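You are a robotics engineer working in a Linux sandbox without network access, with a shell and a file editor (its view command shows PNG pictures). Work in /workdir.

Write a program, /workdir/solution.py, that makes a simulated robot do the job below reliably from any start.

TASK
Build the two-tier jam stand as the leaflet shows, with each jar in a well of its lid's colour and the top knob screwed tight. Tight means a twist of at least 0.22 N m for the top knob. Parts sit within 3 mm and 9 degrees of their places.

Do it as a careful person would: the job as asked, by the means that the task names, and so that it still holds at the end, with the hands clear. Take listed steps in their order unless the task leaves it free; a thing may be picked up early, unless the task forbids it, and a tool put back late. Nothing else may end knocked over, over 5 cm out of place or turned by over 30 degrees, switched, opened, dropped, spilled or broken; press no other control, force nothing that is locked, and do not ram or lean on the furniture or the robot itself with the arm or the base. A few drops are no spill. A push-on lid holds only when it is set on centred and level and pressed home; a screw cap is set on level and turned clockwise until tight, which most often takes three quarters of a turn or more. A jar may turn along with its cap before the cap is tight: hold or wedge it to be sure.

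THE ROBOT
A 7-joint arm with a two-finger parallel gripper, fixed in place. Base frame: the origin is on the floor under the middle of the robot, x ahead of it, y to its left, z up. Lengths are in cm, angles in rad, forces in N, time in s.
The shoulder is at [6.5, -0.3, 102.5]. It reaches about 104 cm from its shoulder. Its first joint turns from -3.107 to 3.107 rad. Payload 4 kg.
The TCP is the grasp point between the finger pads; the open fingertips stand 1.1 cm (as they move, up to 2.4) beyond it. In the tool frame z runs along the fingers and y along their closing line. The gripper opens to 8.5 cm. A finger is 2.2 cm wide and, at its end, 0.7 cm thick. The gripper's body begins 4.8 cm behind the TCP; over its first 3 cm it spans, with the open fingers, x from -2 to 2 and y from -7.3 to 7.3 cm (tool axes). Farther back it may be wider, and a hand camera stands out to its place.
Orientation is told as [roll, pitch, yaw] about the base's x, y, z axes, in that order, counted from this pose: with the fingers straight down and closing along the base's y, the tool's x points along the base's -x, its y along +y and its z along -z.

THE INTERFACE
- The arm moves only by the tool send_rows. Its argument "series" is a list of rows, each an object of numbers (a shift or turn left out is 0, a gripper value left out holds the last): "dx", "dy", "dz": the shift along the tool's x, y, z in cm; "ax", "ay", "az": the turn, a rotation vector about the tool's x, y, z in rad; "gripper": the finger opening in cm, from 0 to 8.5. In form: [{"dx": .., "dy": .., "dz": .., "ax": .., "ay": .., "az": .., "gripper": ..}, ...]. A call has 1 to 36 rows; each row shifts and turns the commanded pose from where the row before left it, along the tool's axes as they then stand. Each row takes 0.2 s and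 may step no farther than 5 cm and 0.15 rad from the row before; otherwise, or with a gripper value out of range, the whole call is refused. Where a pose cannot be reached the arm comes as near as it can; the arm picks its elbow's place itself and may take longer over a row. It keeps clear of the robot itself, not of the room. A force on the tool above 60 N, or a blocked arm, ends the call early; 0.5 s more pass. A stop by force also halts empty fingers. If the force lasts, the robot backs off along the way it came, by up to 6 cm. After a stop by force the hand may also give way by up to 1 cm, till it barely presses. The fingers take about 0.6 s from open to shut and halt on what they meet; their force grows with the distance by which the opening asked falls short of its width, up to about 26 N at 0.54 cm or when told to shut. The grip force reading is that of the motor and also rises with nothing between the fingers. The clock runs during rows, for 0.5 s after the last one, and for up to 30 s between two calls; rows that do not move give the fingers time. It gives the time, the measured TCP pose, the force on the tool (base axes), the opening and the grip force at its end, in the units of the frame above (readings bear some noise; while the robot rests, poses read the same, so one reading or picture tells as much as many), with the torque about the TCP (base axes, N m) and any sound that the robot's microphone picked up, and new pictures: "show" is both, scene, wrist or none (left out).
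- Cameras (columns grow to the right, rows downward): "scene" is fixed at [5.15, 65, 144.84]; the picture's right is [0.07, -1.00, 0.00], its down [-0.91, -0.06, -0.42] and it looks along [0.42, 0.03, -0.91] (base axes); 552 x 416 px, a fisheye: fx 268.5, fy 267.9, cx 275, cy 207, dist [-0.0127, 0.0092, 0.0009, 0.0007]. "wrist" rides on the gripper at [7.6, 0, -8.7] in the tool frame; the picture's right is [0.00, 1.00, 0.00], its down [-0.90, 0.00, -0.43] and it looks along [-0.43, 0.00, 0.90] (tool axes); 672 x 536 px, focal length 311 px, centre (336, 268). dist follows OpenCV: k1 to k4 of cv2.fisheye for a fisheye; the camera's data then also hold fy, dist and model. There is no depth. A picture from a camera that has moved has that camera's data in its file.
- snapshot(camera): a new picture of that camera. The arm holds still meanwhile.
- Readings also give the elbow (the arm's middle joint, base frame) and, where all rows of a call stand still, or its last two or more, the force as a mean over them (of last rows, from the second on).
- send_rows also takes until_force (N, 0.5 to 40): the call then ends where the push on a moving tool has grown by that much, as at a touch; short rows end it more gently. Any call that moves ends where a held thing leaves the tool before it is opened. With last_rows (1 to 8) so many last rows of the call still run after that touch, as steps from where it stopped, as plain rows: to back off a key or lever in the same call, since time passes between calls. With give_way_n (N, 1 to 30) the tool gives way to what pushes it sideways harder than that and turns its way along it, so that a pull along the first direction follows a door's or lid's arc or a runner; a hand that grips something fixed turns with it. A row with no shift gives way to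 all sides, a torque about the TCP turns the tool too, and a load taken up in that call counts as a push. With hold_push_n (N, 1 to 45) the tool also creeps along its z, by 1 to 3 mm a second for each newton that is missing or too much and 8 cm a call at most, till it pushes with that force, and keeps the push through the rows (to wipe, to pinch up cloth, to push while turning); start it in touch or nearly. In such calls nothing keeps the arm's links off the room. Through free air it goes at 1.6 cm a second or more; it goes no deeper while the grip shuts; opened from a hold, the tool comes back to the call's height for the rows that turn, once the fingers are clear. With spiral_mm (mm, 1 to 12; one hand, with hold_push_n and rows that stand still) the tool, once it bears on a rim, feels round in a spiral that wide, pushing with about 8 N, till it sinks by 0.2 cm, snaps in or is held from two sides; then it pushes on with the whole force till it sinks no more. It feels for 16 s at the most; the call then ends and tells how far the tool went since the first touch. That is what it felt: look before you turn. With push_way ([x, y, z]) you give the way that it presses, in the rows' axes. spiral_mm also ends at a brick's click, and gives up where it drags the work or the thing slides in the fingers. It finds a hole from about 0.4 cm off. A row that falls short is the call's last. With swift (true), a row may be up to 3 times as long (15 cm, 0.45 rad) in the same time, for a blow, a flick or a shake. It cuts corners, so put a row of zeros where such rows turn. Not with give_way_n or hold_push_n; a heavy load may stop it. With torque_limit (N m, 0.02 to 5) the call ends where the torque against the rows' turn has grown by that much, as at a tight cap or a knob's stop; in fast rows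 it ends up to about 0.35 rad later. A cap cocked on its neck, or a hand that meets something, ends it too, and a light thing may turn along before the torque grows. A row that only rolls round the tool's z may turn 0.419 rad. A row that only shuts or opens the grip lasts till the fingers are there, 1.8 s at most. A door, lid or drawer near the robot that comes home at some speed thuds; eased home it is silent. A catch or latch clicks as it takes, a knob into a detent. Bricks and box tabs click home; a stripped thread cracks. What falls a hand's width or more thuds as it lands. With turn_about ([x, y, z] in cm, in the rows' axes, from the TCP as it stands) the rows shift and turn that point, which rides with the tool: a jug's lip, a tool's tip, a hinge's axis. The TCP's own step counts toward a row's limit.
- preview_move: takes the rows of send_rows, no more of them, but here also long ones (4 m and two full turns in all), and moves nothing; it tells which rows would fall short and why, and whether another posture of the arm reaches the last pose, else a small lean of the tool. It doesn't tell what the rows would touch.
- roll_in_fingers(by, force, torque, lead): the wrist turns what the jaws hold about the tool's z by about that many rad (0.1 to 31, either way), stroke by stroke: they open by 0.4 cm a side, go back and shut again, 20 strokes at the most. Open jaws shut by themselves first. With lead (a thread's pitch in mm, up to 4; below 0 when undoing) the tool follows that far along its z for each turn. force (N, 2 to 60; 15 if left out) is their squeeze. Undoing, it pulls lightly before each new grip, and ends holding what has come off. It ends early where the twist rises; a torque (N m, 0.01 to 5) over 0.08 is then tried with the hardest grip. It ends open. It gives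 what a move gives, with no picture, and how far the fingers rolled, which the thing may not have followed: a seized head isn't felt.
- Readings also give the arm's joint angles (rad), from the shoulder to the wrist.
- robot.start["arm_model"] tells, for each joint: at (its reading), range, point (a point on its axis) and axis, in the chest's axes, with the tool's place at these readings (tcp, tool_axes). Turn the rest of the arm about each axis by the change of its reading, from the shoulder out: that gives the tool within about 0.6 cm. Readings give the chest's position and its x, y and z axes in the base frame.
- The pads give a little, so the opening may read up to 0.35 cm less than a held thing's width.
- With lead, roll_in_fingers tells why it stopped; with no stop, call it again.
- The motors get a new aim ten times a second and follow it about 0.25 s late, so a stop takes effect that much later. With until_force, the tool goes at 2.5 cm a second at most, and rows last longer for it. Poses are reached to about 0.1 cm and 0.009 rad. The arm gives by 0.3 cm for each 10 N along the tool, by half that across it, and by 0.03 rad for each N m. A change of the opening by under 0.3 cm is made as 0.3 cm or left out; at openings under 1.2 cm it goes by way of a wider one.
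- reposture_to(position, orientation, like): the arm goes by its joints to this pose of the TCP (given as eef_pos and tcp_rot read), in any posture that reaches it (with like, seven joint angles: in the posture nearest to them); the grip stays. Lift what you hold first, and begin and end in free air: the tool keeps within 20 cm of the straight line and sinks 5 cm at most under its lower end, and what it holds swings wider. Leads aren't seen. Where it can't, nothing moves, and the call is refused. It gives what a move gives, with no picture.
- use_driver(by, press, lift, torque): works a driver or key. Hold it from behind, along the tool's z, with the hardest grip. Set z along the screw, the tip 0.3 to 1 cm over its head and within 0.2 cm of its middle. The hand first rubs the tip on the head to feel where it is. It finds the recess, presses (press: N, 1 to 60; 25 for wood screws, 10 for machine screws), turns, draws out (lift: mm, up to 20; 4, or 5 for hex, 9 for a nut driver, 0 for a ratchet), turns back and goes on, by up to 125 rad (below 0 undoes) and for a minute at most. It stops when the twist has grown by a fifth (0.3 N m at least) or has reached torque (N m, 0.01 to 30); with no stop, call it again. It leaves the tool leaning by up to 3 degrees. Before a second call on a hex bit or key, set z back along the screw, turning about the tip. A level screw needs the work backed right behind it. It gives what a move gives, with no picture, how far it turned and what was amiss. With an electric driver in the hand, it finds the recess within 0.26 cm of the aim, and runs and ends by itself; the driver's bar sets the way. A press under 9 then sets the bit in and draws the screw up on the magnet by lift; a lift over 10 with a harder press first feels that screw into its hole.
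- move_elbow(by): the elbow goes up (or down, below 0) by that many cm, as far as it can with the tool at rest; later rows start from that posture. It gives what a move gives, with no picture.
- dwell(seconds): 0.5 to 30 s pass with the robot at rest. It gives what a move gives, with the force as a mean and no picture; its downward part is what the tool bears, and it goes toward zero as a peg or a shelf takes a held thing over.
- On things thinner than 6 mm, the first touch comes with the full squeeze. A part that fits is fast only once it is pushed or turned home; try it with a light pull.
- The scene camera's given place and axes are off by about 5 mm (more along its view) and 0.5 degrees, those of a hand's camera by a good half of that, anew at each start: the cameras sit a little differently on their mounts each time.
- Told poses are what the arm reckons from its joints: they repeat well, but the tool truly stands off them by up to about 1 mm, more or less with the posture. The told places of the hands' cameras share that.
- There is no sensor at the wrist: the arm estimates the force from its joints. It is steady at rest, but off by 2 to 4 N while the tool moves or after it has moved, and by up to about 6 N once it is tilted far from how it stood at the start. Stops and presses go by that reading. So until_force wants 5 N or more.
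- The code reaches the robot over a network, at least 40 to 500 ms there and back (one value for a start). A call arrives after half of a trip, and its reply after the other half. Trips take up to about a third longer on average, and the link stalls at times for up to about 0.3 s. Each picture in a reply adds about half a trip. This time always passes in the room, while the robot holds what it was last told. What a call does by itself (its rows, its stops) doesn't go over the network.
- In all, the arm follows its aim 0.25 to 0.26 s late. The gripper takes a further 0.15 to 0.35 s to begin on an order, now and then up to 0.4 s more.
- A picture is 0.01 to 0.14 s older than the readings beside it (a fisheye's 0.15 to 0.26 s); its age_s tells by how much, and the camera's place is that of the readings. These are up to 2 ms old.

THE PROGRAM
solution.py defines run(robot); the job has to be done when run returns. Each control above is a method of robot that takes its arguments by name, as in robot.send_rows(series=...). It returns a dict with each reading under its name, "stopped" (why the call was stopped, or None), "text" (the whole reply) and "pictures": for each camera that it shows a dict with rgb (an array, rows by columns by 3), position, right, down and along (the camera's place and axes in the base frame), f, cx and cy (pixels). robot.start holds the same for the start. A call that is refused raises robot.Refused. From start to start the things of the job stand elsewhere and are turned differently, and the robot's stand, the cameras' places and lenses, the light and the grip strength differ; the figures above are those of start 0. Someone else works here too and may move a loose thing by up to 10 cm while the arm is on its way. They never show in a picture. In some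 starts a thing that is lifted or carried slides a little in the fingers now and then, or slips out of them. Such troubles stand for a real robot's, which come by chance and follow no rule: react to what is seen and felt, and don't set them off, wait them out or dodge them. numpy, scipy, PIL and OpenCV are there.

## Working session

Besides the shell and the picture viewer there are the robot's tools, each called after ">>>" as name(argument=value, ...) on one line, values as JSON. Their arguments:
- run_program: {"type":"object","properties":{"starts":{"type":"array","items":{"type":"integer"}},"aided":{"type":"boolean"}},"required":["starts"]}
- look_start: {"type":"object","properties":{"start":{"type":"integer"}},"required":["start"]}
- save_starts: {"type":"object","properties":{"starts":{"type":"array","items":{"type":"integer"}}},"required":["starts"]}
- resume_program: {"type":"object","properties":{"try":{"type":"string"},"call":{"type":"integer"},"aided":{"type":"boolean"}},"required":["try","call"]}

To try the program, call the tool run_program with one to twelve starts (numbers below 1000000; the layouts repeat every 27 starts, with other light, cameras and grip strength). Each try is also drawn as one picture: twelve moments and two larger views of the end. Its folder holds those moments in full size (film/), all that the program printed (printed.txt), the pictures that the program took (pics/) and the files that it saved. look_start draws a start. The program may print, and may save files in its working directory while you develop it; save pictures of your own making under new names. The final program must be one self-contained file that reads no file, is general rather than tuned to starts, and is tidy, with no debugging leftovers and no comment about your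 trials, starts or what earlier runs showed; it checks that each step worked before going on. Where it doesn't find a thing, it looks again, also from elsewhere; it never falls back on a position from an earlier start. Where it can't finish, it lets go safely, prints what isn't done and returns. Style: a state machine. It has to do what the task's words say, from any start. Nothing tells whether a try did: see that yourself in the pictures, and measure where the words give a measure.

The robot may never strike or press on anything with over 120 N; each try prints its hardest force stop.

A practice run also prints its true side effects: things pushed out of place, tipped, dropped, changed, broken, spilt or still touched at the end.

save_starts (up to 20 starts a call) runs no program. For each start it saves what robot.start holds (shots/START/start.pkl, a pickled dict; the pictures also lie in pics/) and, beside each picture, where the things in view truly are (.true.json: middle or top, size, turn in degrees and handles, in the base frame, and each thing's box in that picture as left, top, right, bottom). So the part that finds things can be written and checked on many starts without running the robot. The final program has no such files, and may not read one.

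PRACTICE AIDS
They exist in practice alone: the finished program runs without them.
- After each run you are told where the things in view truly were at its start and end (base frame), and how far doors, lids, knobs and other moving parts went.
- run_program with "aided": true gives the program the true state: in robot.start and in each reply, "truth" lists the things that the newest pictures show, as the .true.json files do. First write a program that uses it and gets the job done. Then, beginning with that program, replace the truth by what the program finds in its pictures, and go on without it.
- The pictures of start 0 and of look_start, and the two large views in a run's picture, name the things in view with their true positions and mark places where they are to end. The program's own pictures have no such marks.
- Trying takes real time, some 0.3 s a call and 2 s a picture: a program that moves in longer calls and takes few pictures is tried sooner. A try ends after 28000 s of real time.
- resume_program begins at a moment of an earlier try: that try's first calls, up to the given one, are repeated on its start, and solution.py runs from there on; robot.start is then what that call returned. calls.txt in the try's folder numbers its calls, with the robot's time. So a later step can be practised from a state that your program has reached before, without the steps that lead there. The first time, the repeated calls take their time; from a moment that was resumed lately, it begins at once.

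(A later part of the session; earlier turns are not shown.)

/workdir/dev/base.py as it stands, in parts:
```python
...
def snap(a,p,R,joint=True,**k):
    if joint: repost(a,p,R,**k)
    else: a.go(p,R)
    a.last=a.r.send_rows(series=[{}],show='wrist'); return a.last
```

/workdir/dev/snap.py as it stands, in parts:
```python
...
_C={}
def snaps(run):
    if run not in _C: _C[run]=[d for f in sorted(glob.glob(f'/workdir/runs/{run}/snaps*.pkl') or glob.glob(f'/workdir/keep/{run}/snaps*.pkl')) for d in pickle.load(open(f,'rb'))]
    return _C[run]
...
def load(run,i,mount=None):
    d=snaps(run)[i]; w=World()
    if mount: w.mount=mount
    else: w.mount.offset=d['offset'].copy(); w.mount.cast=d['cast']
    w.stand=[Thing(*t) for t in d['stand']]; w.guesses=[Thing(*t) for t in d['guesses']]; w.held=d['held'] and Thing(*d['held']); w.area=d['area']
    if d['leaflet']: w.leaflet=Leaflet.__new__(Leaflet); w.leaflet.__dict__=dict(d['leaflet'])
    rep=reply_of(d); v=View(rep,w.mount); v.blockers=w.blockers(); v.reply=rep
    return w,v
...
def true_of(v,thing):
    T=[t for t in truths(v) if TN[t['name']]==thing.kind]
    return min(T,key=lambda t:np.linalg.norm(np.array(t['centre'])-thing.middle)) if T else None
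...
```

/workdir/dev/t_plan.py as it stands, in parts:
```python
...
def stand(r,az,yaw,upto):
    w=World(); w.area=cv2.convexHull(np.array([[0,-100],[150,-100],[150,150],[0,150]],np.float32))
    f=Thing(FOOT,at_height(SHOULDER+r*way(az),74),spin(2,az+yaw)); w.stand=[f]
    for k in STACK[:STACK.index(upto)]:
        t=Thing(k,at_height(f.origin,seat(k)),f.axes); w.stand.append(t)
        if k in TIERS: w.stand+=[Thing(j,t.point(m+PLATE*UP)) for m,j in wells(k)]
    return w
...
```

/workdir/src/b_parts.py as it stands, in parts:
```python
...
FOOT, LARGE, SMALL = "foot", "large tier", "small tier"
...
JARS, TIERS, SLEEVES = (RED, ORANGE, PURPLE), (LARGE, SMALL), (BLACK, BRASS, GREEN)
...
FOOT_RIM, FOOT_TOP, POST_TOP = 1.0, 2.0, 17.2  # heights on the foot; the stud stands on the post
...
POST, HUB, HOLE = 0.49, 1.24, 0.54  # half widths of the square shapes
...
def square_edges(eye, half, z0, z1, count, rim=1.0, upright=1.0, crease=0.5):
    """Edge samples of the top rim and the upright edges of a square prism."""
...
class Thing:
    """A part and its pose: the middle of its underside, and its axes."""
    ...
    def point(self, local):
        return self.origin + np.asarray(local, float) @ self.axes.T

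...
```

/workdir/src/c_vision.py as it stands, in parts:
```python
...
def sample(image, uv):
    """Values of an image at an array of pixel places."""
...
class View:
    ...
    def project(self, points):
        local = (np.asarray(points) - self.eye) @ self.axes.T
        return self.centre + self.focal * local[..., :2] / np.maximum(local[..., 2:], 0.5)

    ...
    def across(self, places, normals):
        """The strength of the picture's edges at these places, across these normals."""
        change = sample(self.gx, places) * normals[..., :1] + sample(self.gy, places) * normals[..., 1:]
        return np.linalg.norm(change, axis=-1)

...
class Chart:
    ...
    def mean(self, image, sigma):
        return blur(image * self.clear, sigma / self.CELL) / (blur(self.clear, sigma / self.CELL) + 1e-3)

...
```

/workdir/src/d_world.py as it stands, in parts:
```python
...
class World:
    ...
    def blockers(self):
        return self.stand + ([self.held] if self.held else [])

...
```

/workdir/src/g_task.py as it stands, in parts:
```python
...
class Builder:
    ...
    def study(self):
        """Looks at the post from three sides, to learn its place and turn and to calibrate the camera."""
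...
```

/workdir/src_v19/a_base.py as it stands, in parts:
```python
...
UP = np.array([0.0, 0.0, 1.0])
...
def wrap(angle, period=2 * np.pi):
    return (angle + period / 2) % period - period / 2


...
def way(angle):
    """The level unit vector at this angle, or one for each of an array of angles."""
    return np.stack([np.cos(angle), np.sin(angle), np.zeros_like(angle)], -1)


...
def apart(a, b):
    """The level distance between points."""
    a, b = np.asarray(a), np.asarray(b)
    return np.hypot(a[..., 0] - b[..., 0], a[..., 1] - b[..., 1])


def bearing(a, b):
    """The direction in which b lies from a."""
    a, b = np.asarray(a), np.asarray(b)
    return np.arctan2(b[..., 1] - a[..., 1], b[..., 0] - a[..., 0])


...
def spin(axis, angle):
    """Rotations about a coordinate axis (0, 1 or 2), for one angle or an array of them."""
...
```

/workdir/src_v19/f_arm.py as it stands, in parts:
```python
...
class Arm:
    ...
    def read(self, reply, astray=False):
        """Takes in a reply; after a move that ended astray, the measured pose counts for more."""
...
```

View /workdir/pics/a.png

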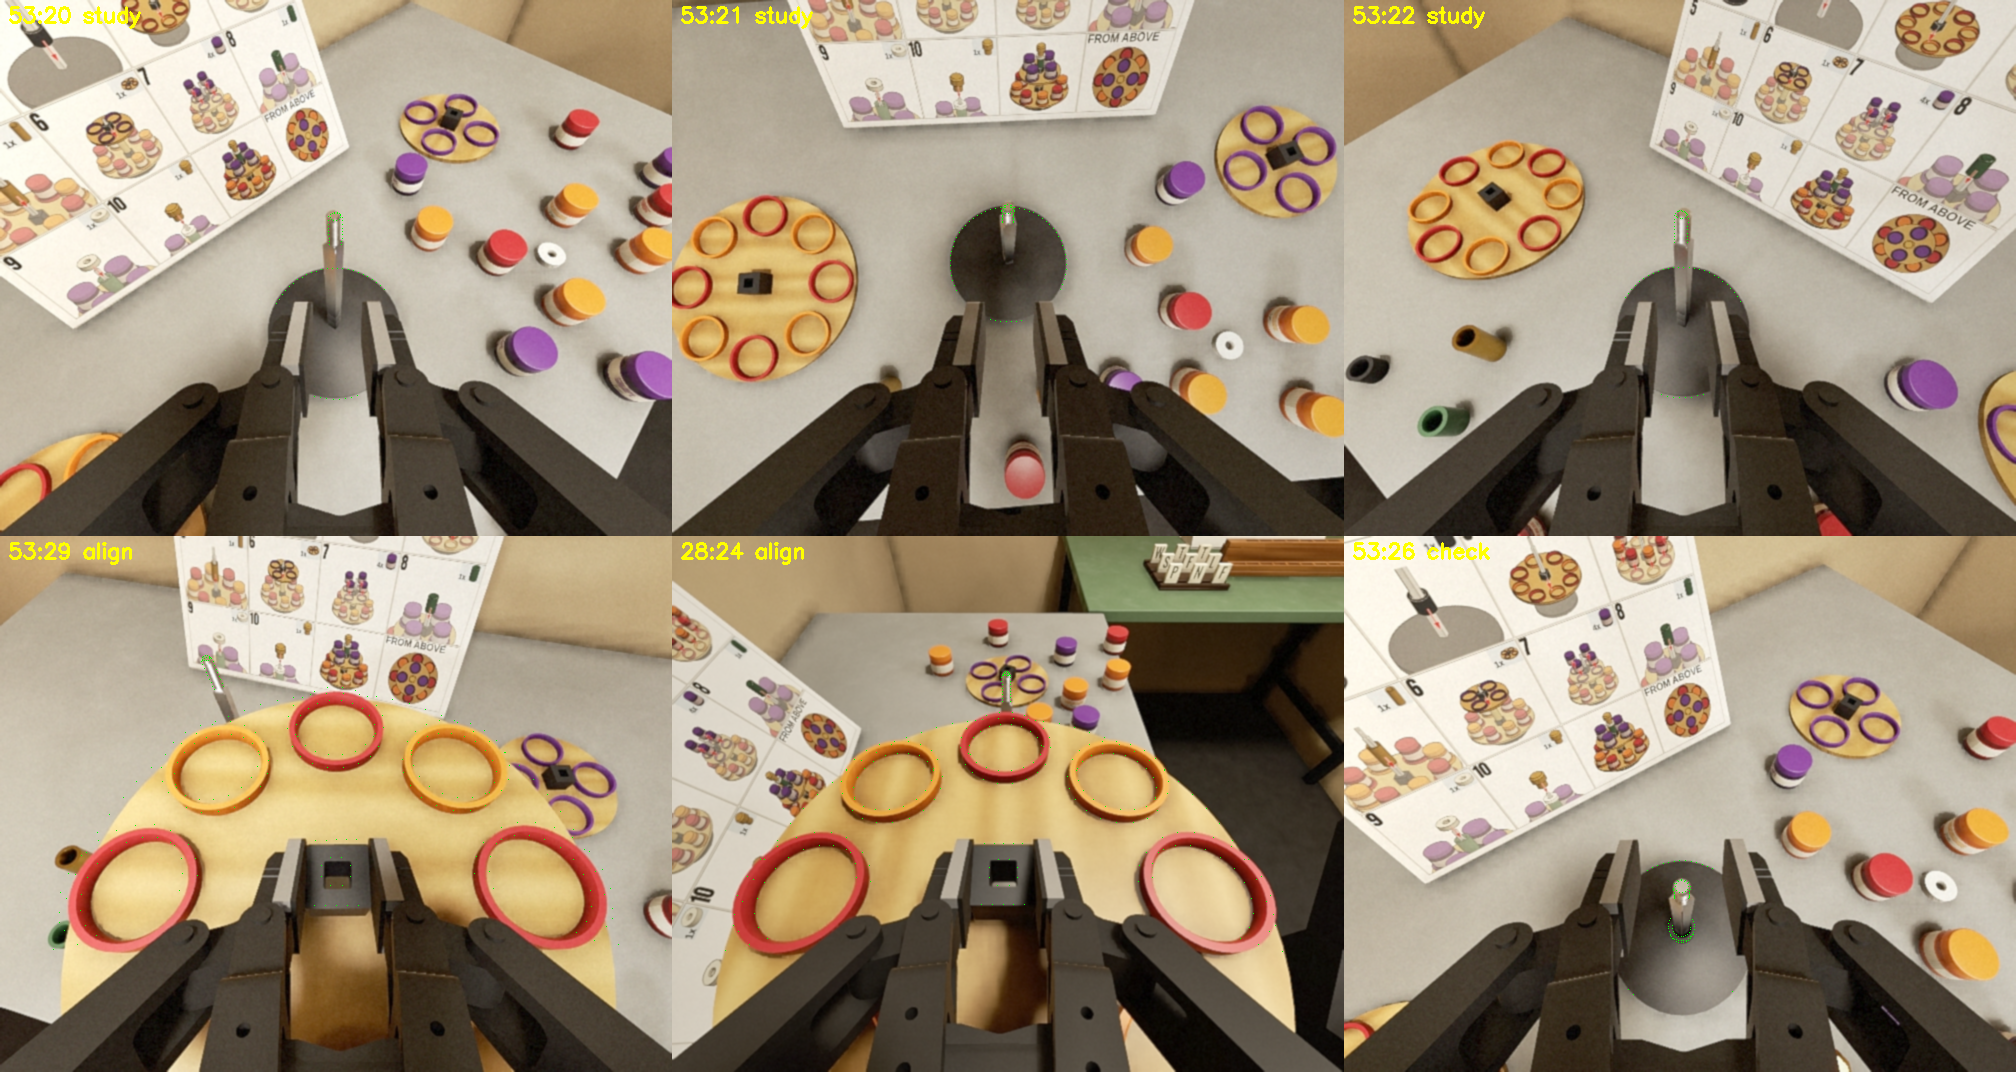

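```bash
cd /workdir && cat > dev/mk_study.py <<'E'
import sys; sys.argv=['x']
exec(open('/workdir/dev/snap.py').read())
import os
O=[];T=[]
for run in sorted(os.listdir('keep')):
    if run<'023': continue
    S=snaps(run)
    for i,d in enumerate(S):
        if all(x['state']=='study' for x in S[i:i+3]) and i+3<len(S) and S[i+3]['state']!='study' and len(d['stand'])<3: O.append((run,i,S[i:i+4]))
        if d['state']=='align' and d['held'][0] in TIERS: T.append((run,i,d))
    _C.clear()
pickle.dump(O,open('dev/study.pkl','wb')); pickle.dump(T,open('dev/heldt.pkl','wb')); print(len(O),len(T))
E
python dev/mk_study.py
cat > dev/t_yaw.py <<'E'
import sys; A=sys.argv; sys.argv=['x']
exec(open('/workdir/dev/snap.py').read())
CASES=[]
for run,i,S in pickle.load(open('dev/study.pkl','rb')):
    _C[run]=S; w,_=load(run,3); V=[load(run,k,w.mount)[1] for k in range(3)]
    for v in V: v.blockers=w.blockers()
    t=true_of(V[1],w.stand[0])
    if t and apart(t['centre'],w.stand[0].origin)<.25: CASES.append((run,i,w.stand[0],V,np.radians(t['yaw'])))
def ev(f,name=''):
    E=[]
    for run,i,foot,V,y in CASES:
        f(V,foot); E.append(np.degrees(wrap(foot.yaw-y,np.pi/2)))
    E=np.array(E); print(name,'n',len(E),'rms %.2f'%np.sqrt((E**2).mean()),'mean %.2f'%E.mean(),np.sort(abs(E))[-6:].round(1),flush=True)
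if __name__=='__main__' and len(A)<2:
    ev(turn_to_post,'now')
    def make(half=POST,z0=5.,pw=.5,sq=False):
        def f(views,foot):
            def strength(yaw):
                post=Thing(FOOT,foot.origin,spin(2,yaw)); s=0
                for v in views:
                    e=square_edges((v.eye-post.origin)@post.axes,half,z0,POST_TOP-.3,30,rim=0,crease=1)
                    P=post.point(e[:,:3]); side=way(bearing(v.eye,foot.origin)+np.pi/2)
                    uv=v.project(P+np.linspace(-.15,.15,21)[:,None,None]*side)
                    st=v.project(P+.01*UP)-v.project(P); n=st[:,::-1]*[1,-1]/np.linalg.norm(st,axis=1,keepdims=True)
                    x=(v.across(uv,n)**pw*sample(v.clear,uv))
                    s+=(x.sum(1)/90 if sq else x.mean(1)).max()
                return s
            foot.axes=spin(2,max(np.arange(90)*np.pi/180,key=strength))
        return f
    for kw in ({},dict(z0=10),dict(z0=10,half=.47),dict(z0=10,half=.5),dict(z0=10,pw=1),dict(z0=10,pw=.25),dict(z0=13)): ev(make(**kw),str(kw))
E
python dev/t_yaw.py
```

```text
41 56
now n 40 rms 2.76 mean 0.49 [4.5 4.5 4.5 4.5 5.  5. ]
{} n 40 rms 2.72 mean 1.00 [4. 5. 5. 5. 6. 6.]
{'z0': 10} n 40 rms 2.47 mean 0.85 [4. 4. 5. 5. 5. 7.]
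{'z0': 10, 'half': 0.47} n 40 rms 2.49 mean 0.90 [4. 4. 4. 5. 5. 7.]
{'z0': 10, 'half': 0.5} n 40 rms 2.46 mean 0.68 [3. 4. 4. 5. 5. 7.]
{'z0': 10, 'pw': 1} n 40 rms 3.41 mean 0.85 [ 4.  4.  6.  7.  7. 13.]
{'z0': 10, 'pw': 0.25} n 40 rms 2.47 mean 0.75 [4. 4. 4. 5. 5. 7.]
{'z0': 13} n 40 rms 3.42 mean 0.98 [5. 6. 6. 6. 6. 8.]
```

```bash
cd /workdir && ls && wc -l src/* && cat build.sh && ls dev keep | head -150
```

```text
build.sh
dev
keep
log.txt
pics
runs
shots
solution.py
src
src_v15
src_v16
src_v17
src_v18
src_v19
start0
   180 src/a_base.py
   250 src/b_parts.py
   495 src/c_vision.py
   302 src/d_world.py
   586 src/e_planner.py
    99 src/f_arm.py
   477 src/g_task.py
  2389 total
#!/bin/sh
cd /workdir; cat src/[a-z]_*.py > solution.py; for f in "$@"; do cat dev/$f.py >> solution.py; done; python -c "import solution" && wc -l solution.py
dev:
base.py
col.py
data.py
drop.py
ed.py
ev.sh
exp.py
exp_fall.py
fallen.py
handgrid.py
held.pkl
heldt.pkl
hook.py
insp.pkl
known.py
lib.py
low.py
mk_held.py
mk_study.py
mont.py
mont2.py
mont3.py
mont4.py
snap.py
study.pkl
t_dbg.py
t_det.py
t_fall.py
t_fall2.py
t_fall3.py
t_fit.py
t_free.py
t_held.py
t_ik.py
t_map.py
t_onp.py
t_over.py
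t_plan.py
t_prop.py
t_shape.py
t_sim.py
t_slide.py
t_srch.py
t_st.py
t_sup.py
t_time.py
t_tw.py
t_up.py
t_world.py
t_yaw.py
worlds.pkl

keep:
014_start0
015_start2
015_start3
015_start4
023_start2
024_start0
024_start2
025_start3
025_start4
025_start5
025_start6
026_start10
026_start11
026_start12
026_start13
026_start14
026_start7
026_start8
026_start9
028_start12
028_start14
028_start15
028_start16
028_start17
028_start18
028_start19
028_start7
029_start28
029_start47
029_start48
029_start49
029_start50
029_start51
029_start52
029_start53
```

```bash
cd /workdir && cat src/g_task.py
```

```text
# ---------------------------------------------------------------- the state machine

State = Enum("State", "SURVEY SEARCH STUDY FIND_STAND CHOOSE APPROACH GRASP CARRY TURN_BACK ALIGN LOWER "
                      "RELEASE CHECK THREAD TIGHTEN INSPECT RECOVER GIVE_UP DONE")

# How often a state may come up while the stand does not grow; the others may 40 times.
PATIENCE = {State.SURVEY: 3, State.SEARCH: 6, State.STUDY: 8, State.FIND_STAND: 6,
            State.INSPECT: 5, State.RECOVER: 10}

WIDEST_AZIMUTH = 1.75
SURVEY_RINGS = ((50.0, 108.0, 0.6), (31.0, 108.0, 0.3))  # distance, height, tilt
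NUDGES = ((0, 0, 0), (0, 0, 0.08), (0, 0, -0.08), (0.17, 0, 0), (-0.17, 0, 0), (0, 0.17, 0), (0, -0.17, 0),
          (0, 0, 0.16), (0, 0, -0.16))  # shifts and turns to try when a part does not go in
TIGHT, PITCH = 0.4, 1.25  # the knob's twist in N m, and its thread's pitch in mm
SWEEP = 4.0  # the angle by which the wrist turns the knob at a time


class Builder:
    """Each state is a method that does one step, checks it and names the state that follows."""

    def __init__(self, robot):
        self.robot, self.arm, self.world = robot, Arm(robot), World()
        self.visits = Counter()
        self.views = []  # the pictures on which the camera is calibrated
        self.job = self.plan = None
        self.load = None  # the held part, in the tool frame
        self.source = None  # how it stood when it was taken
        self.heading = 0.0  # the hand's heading for setting it down
        self.misses = 0  # failed attempts to set it down
        self.retreats = 0  # how many goals were given up for it
        self.alarms = 0  # how often the stand seemed to be gone during this step
        self.twists = 0  # how often the seated knob has stood the full twist
        self.sought = Counter()  # what the last search did not find
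        self.studied, self.inspected = False, True

    def work(self):
        state, built = State.SURVEY, 0
        while state is not State.DONE:
            if len(self.world.stand) > built and state is State.CHOOSE:
                self.visits, built = Counter(), len(self.world.stand)
            self.visits[state] += 1
            if self.visits[state] > PATIENCE.get(state, 40):
                state = State.GIVE_UP
            try:
                state = getattr(self, state.name.lower())()
            except (Halted, self.robot.Refused, ArithmeticError, LookupError, ValueError, cv2.error) as trouble:
                print(f"{state.name}: {trouble}")
                state = State.DONE if state is State.GIVE_UP else State.RECOVER

    # ------------------------------------------------------------ moves and looks

    def route_to(self, pose):
        return Planner(self.world).route(self.arm.pose, pose, self.arm.width, self.load)

    def go(self, pose):
        """Goes to a pose by a free route."""
        route = self.route_to(pose)
        if route is None:
            raise Halted("there is no free route")
        self.arm.follow(route, 2.5 if self.load else 3.3)

    def rise(self):
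        """Goes up until the hand is above everything."""
        start, end = self.arm.pose, perch(self.arm.pose)
        if start[2] < HIGH - 0.5 or slack(start) < 0:
            route = self.route_to(end)
            self.arm.follow([at_pose(start, end[2]), end] if route is None else route)

    def swing(self, pose, joints=None):
        """Goes to a pose above everything, in this posture or the best one."""
        self.rise()
        self.arm.reposture(pose, Planner(self.world).best_posture(pose[None])[0] if joints is None else joints)

    def picture(self):
        view = View(self.arm.picture(), self.world.mount)
        if self.load:
            self.world.held.take_pose(self.load.out_of(view.tcp, view.tool))
        view.blockers = self.world.blockers()
        return view

    def look(self):
        view = self.picture()
        self.world.see(view)
        return view

    def peer(self, point, turn, distance, height, tilt):
        """Looks at a point from some distance before it, heading off the outward direction by turn."""
        arm, planner = self.arm, Planner(self.world)
        pose = planner.vantage(point, turn, distance, height, tilt)
        if pose is not None:
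            route = planner.easy_route(arm.pose, pose, arm.width, arm.joints)
            if route is None:
                self.swing(perch(pose))
                self.go(pose)
            else:
                arm.follow(route)
        return self.look()

    def holding(self):
        return abs(self.arm.width - self.job.width) < 0.45

    def stand_is_gone(self, view):
        """Whether a picture lacks the stand; a doubt that keeps coming to nothing is set aside."""
        if self.world.stand_is_there(view) is not False or self.alarms > 2:
            return False
        self.world.find_stand(view)
        self.alarms, self.studied = self.alarms + 1, False
        return True

    # ------------------------------------------------------------ finding things

    def survey(self):
        """Sweeps the table both ways from where the hand is, until no parts lie ahead."""
        world, arm = self.world, self.arm
        begin = float(np.clip(azimuth(arm.point), -1.3, 1.3))
        arm.follow([at_pose(arm.pose, 111.0)])
        for direction in (1, -1):
            for step, angle in enumerate(direction * np.arange(direction * begin, WIDEST_AZIMUTH, 0.27)):
                self.swing(ring_pose(angle, *SURVEY_RINGS[(step + (direction < 0)) % 2]))
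                self.views.append(self.picture())
                world.mount.learn_cast(self.views)
                world.add(detect(self.views[-1], SIZE))
                ahead = [t for t in world.loose() if t.score > 0.5 and direction * (azimuth(t.origin) - angle) > -0.1]
                if step and not ahead and self.visits[State.SURVEY] == 1:
                    break
        if len(world.loose()) < 8:
            return State.SURVEY
        world.calibrate(self.views)
        world.map_table(self.views)
        return State.CHOOSE

    def search(self):
        """Looks for missing parts, first below the hand and then all over the table, each time from new sides."""
        world, count = self.world, self.visits[State.SEARCH]
        spot, spots = at_height(self.arm.point, TABLE), world.lookouts(count)
        height = 88.0 if count > 1 and world.stand else 100.0
        while True:
            known, missing = world.loose(), world.missing()
            view = self.peer(spot, 0.5 * (-1) ** (count + len(spots)), 6, height, 0.6)
            if world.stand and self.stand_is_gone(view):
                return State.FIND_STAND
            if world.stand:
                world.see_on_parts(view, missing | world.missing())
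            for thing in [thing for thing in world.loose() if thing not in known]:
                views = [self.peer(thing.middle, turn, 14, thing.level + 13, 0.75) for turn in (-0.9, 0.9)]
                world.examine(thing.middle, views)
            if not spots or not world.missing():
                break
            spot = spots.pop(int(np.argmin(apart(spots, spot))))
        self.sought = world.missing()
        return State.CHOOSE

    def study(self):
        """Looks at the post from three sides, to learn its place and turn and to calibrate the camera."""
        world = self.world
        foot, views = world.stand[0], []
        for turn, height, tilt in ((-0.7, 97.0, 0.93), (0.0, 102.0, 0.6), (0.7, 97.0, 0.93)):
            views.append(self.peer(foot.origin, turn, 8, height, tilt))
            if self.stand_is_gone(views[-1]):
                return State.FIND_STAND
        before = foot.copy()
        if self.views:
            world.calibrate(self.views + views, [(foot, views)])
        if not world.on_stand(LARGE):
            shift_to_match(views, foot)
        adjust([(foot, views)], reaches=(5, 3, 2, 1.5))
        if not world.on_stand(LARGE):
            turn_to_post(views, foot)
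        shift_along(world.stand[1:], before, foot)
        self.views, self.studied = [], True
        return State.CHOOSE

    def find_stand(self):
        """Looks for the stand from high up, after someone has moved it."""
        world, count = self.world, self.visits[State.FIND_STAND]
        self.rise()
        view = self.peer(world.stand[0].origin, 0.25 * (count // 2) * (-1) ** count, 14, 108.0, 0.6)
        return State.CHOOSE if world.stand_is_there(view) or world.find_stand(view) else State.FIND_STAND

    # ------------------------------------------------------------ one transfer

    def choose(self):
        """Decides what is to be done next."""
        world = self.world
        world.stand = world.stand or world.loose(FOOT)
        if not world.stand or world.missing() - self.sought:
            return State.SEARCH
        if not self.studied:
            return State.STUDY
        places, _ = open_places(world)
        if not places and self.twists < 2:
            return State.TIGHTEN
        if not self.inspected and (not places or places[0].kind not in JARS):
            return State.INSPECT
        if not places:
            self.rise()
            print("The stand is built, with each jar in its well and the knob tight.")
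            return State.DONE
        self.job, self.plan = next_job(world)
        if self.job:
            return State.APPROACH
        for thing in world.loose():  # the parts that are due may not be where they seem to be
            if thing.kind in {place.kind for place in places}:
                world.forget(thing)
        return State.SEARCH

    def approach(self):
        """Goes to above the part, looking again on the way, since it may have been moved."""
        world, job, grip = self.world, self.job, self.plan.grip
        thing, planned = job.thing, job.thing.copy()
        self.swing(perch(grip), self.plan.joints)
        self.arm.grip(OPEN)
        for stage in range(4):
            view = self.look()
            if self.stand_is_gone(view):
                return State.FIND_STAND
            before = thing.copy()
            if thing.kind != FOOT and view.coverage(thing) > 0.4 and rate(view, thing, 0.9) < 0.3:
                thing.take_pose(before)
                thing.score = 0.0 if stage else thing.score
            turns = job.headings(thing) - grip[3]
            moved = apart(thing.middle, planned.middle) > 1.5 or thing.axes[:, 2] @ planned.axes[:, 2] < 0.9
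            if moved or min(abs(turns)) > 0.3 or thing not in world.loose() + world.stand:
                return State.CHOOSE
            target = job.grips([grip[3] + min(turns, key=abs)], grip[4:])[0]
            if stage and apart(target, self.arm.pose) < 0.6:
                self.plan = Plan(target, self.plan.joints)
                return State.GRASP
            self.go(raised(target, job.hover))
        return State.RECOVER

    def grasp(self):
        """Takes the part and raises it a little, if the fingers shut at its width."""
        world, arm, job, grip = self.world, self.arm, self.job, self.plan.grip
        thing, hover = job.thing, raised(grip, job.hover)
        arm.grip(job.width + TAKING_PLAY)
        arm.follow([hover])
        if not arm.feel_down(grip, force=9):
            arm.grip(0)
        if not self.holding():
            world.failed.append(grip)
            arm.grip(job.width + TAKING_PLAY)
            arm.follow([hover])
            return State.CHOOSE
        self.source, self.misses, self.retreats = thing.copy(), 0, 0
        self.load = between_pads(thing.into(*tool_pose(arm.reply)))
        world.take(thing)
        arm.follow([raised(grip, job.lift)], 1.0)
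        return State.CARRY

    def carry(self):
        """Takes the load to its goal, unless that has proved too hard."""
        arm = self.arm
        route = Planner(self.world).delivery(self.job, self.load, arm.pose, arm.joints)
        if route is None or self.misses > 3:
            return State.TURN_BACK
        self.heading = route[-1, 3]
        arm.follow(route, 2.5)
        return State.LOWER if self.job.kind == FOOT else State.ALIGN

    def turn_back(self):
        """Gives the load a new goal on the table; the foot is set down where it is."""
        world, job = self.world, self.job
        untried = islice(refuges(world, self.source), self.retreats, None)
        place = self.below() if job.kind == FOOT else next(untried, None)
        if place is None:
            return State.GIVE_UP
        world.failed.append(self.plan.grip)
        self.job, self.heading = Job(job.thing, place, endwise=job.endwise), self.arm.pose[3]
        self.misses, self.retreats, self.studied = 0, self.retreats + 1, False
        return State.LOWER if job.kind == FOOT else State.CARRY

    def below(self):
        """The load as it would stand on the table right under the hand."""
        held = self.load.out_of(self.arm.point, self.arm.axes)
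        return Thing(held.kind, at_height(held.origin, TABLE))

    def placing(self, nudge=(0, 0, 0)):
        """The hand's pose that brings the load to its goal, shifted and turned by a nudge."""
        job, heading = self.job, self.heading
        goal = job.goal()
        if job.on_post and job.kind in TIERS:
            held = self.load.out_of(np.zeros(3), attitude(heading, self.arm.pose[4]))
            heading += wrap(goal.yaw - held.yaw, np.pi / 2)
        elif job.base and not job.on_post:  # a tier tips under the jar that is set on it
            goal.origin[2] = job.base.origin[2] + PLATE - TIER_PLAY * apart(goal.origin, job.base.origin)
        goal.origin[:2] += nudge[:2]
        return placings(self.load, goal, np.array([heading + nudge[2]]))[0]

    def align(self):
        """Looks at the load and its goal in one picture, and brings the one above the other."""
        world, arm, job = self.world, self.arm, self.job
        for _ in range(3):
            view = self.picture()
            if not self.holding():
                return State.RECOVER
            world.refit_load(view)
            self.load = world.held.into(view.tcp, view.tool)
            if job.base and self.stand_is_gone(view):
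                return State.TURN_BACK
            if job.on_post:
                world.refit_post(view)
            elif job.base:
                world.refit_tier(view, job.base)
            above = raised(self.placing(), job.rise())
            far = span(arm.pose, above) > 0.6
            level = max(above[2], arm.pose[2])
            arm.follow([at_pose(arm.pose, level), at_pose(above, level), above], 1.5)
            if not far or job.on_post or not job.base:
                break
        return State.LOWER

    def lower(self):
        """Feels the load down to its goal; with a tier or after a miss, it also tries small shifts and turns."""
        job, arm = self.job, self.arm
        for nudge in NUDGES[:None if self.misses or job.kind in TIERS else 1]:
            place = self.placing(nudge)
            marks = [place[2] + TABLE + z - seat(job.kind) for z in (SIZE[FOOT][1], POST_TOP)] if job.on_post else []
            arm.follow([at_pose(place, arm.pose[2])], 1.0)
            arm.feel_down(raised(place, 0.03), marks)
            if not self.holding():
                return State.RECOVER
            if arm.pose[2] - place[2] < job.leeway():
                return State.THREAD if job.kind == KNOB and job.on_post else State.RELEASE
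            arm.follow([raised(arm.pose, 0.6)], 1.0)
        return self.missed()

    def missed(self):
        """Takes the load back up for another attempt."""
        arm = self.arm
        self.misses += 1
        arm.follow([at_pose(arm.pose, max(arm.pose[2], self.placing()[2] + self.job.rise()))], 1.5)
        return State.CARRY

    def settle(self):
        """Counts the load as standing at its goal."""
        world, job = self.world, self.job
        thing, goal = job.thing, job.goal()
        if thing.radius > 5:
            goal.axes = spin(2, self.load.out_of(*tool_pose(self.arm.reply)).yaw)
        thing.take_pose(goal)
        self.load, self.alarms = None, 0
        if thing.kind == FOOT:
            world.held, world.stand, self.studied = None, [thing] + world.stand, False
            shift_along(world.stand[1:], self.source, thing)
        else:
            world.put(thing, job.base is not None)
        self.inspected &= not (job.base and thing.kind in JARS + (KNOB,))

    def release(self):
        arm, job = self.arm, self.job
        self.settle()
        arm.grip(job.width + LEAVING_PLAY)
        arm.follow([raised(arm.pose, job.retreat())], 2.0)
        return State.CHECK

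    def check(self):
        """Makes sure that the part is on the stand, if need be by looking from other sides."""
        world, thing = self.world, self.job.thing
        view = self.look()
        if not self.job.base or world.confirms(view, thing):
            return State.CHOOSE
        for turn in (-1.2, 1.2):
            if world.confirms(self.peer(thing.origin, turn, 12, thing.origin[2] + 12, 0.93), thing):
                return State.CHOOSE
        world.forget(thing)
        return State.CHOOSE

    # ------------------------------------------------------------ finishing and mishaps

    def thread(self):
        """Turns the knob onto its thread, and lets go only if it then stands a light pull."""
        arm = self.arm
        knob = self.load.out_of(arm.point, arm.axes)
        arm.send(raised(placings(self.load, knob, arm.pose[3] - np.linspace(0, 0.9, 9)), -0.1), torque_limit=TIGHT)
        down = arm.pose
        arm.send(raised(down, np.linspace(0.1, 0.8, 8)), until_force=7)
        if self.holding() and arm.pose[2] > down[2] + 0.45:
            return self.missed()
        self.settle()
        return State.TIGHTEN

    def twist(self, angle):
        """Turns the knob, and tells whether it stopped at the full twist."""
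        reply = self.robot.roll_in_fingers(by=angle, lead=PITCH * np.sign(angle), torque=TIGHT, force=25)
        self.arm.read(reply, True)
        return "twist" in (reply["stopped"] or "")

    def tighten(self):
        """Screws the knob down by one sweep; it is tight once it sits on the washer and stands the twist."""
        world, arm = self.world, self.arm
        knob = world.on_stand(KNOB)
        self.job = Job(knob, knob, world.stand[0])
        pose = self.job.grips([azimuth(knob.origin) + SWEEP / 2], [0.0])[0]
        arm.grip(self.job.width + TAKING_PLAY + 0.2)
        if np.linalg.norm(arm.point - pose[:3]) > 1.0:
            self.swing(perch(pose))
            if self.stand_is_gone(self.picture()):
                return State.FIND_STAND
            self.go(raised(pose, 2.5))
            if world.refit_knob(self.picture(), knob) < 0.25:
                return State.CHECK
        arm.follow([pose])
        resists = self.twist(SWEEP)
        seen = world.refit_knob(self.picture(), knob) > 0.25
        seated = seen and knob.origin[2] < seat(KNOB) + 0.35
        self.twists = self.twists + 1 if resists and seated else 0
        if not seen:
            arm.follow([raised(arm.pose, 3.5)], 2.0)
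        elif resists and not seated:
            self.twist(-1.0)
        return State.CHOOSE

    def inspect(self):
        """Looks at the stand from three sides, to see that every jar is down in its well."""
        world = self.world
        foot, views = world.stand[0], []
        top = max(thing.origin[2] + thing.height for thing in world.stand[1:])
        for turn, distance, height, tilt in ((-1.3, 15, 5, 0.93), (0.0, 9, 12, 0.6), (1.3, 15, 5, 0.93)):
            views.append(self.peer(foot.origin, turn, distance, top + height, tilt))
            if self.stand_is_gone(views[-1]):
                return State.FIND_STAND
        world.check_jars(views)
        self.inspected = True
        return State.CHOOSE

    def recover(self):
        """Goes on after a move that went wrong, with the load or without it."""
        world, arm, job = self.world, self.arm, self.job
        if world.area is None:
            return State.SURVEY
        if not self.load:
            world.failed += [self.plan.grip] if self.plan else []
            self.rise()
            return State.CHOOSE
        arm.grip(0)
        if self.holding():
            self.misses += 2
            world.failed.append(self.placing())
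            arm.follow([raised(arm.pose, 0.0 if job.kind == FOOT else 1.5)], 1.0)
            return State.CARRY
        print(f"The {job.kind} has slipped out of the fingers.")
        if job.kind == FOOT:
            self.job = Job(job.thing, self.below())
        if apart(self.below().origin, self.job.goal().origin) < 0.6:
            return State.RELEASE
        self.load = world.held = None
        self.sought = Counter()
        self.rise()
        arm.grip(OPEN)
        return State.SEARCH

    def give_up(self):
        """Tells what is not done, sets a load down and takes the hand clear."""
        world, arm = self.world, self.arm
        left = [f"{count} x {kind}" for kind, count in (Counter(COUNT) - Counter(t.kind for t in world.stand)).items()]
        print("Not done:", "; ".join(["not on the stand: " + ", ".join(left)] * bool(left)
                                     + ["the knob is not tight"] * (self.twists < 2)
                                     + ["not all jars were seen in their wells"] * (not self.inspected)))
        if self.load:
            for place in refuges(world, self.source) if self.job.kind != FOOT else ():
                job = Job(self.job.thing, place, endwise=self.job.endwise)
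                route = Planner(world).delivery(job, self.load, arm.pose, arm.joints)
                if route is not None:
                    arm.follow(route, 2.5)
                    break
            arm.feel_down(at_pose(arm.pose, TABLE + 2))
            arm.grip(self.job.width + LEAVING_PLAY)
            self.load = world.held = None
        self.rise()
        return State.DONE


def run(robot):
    Builder(robot).work()
```

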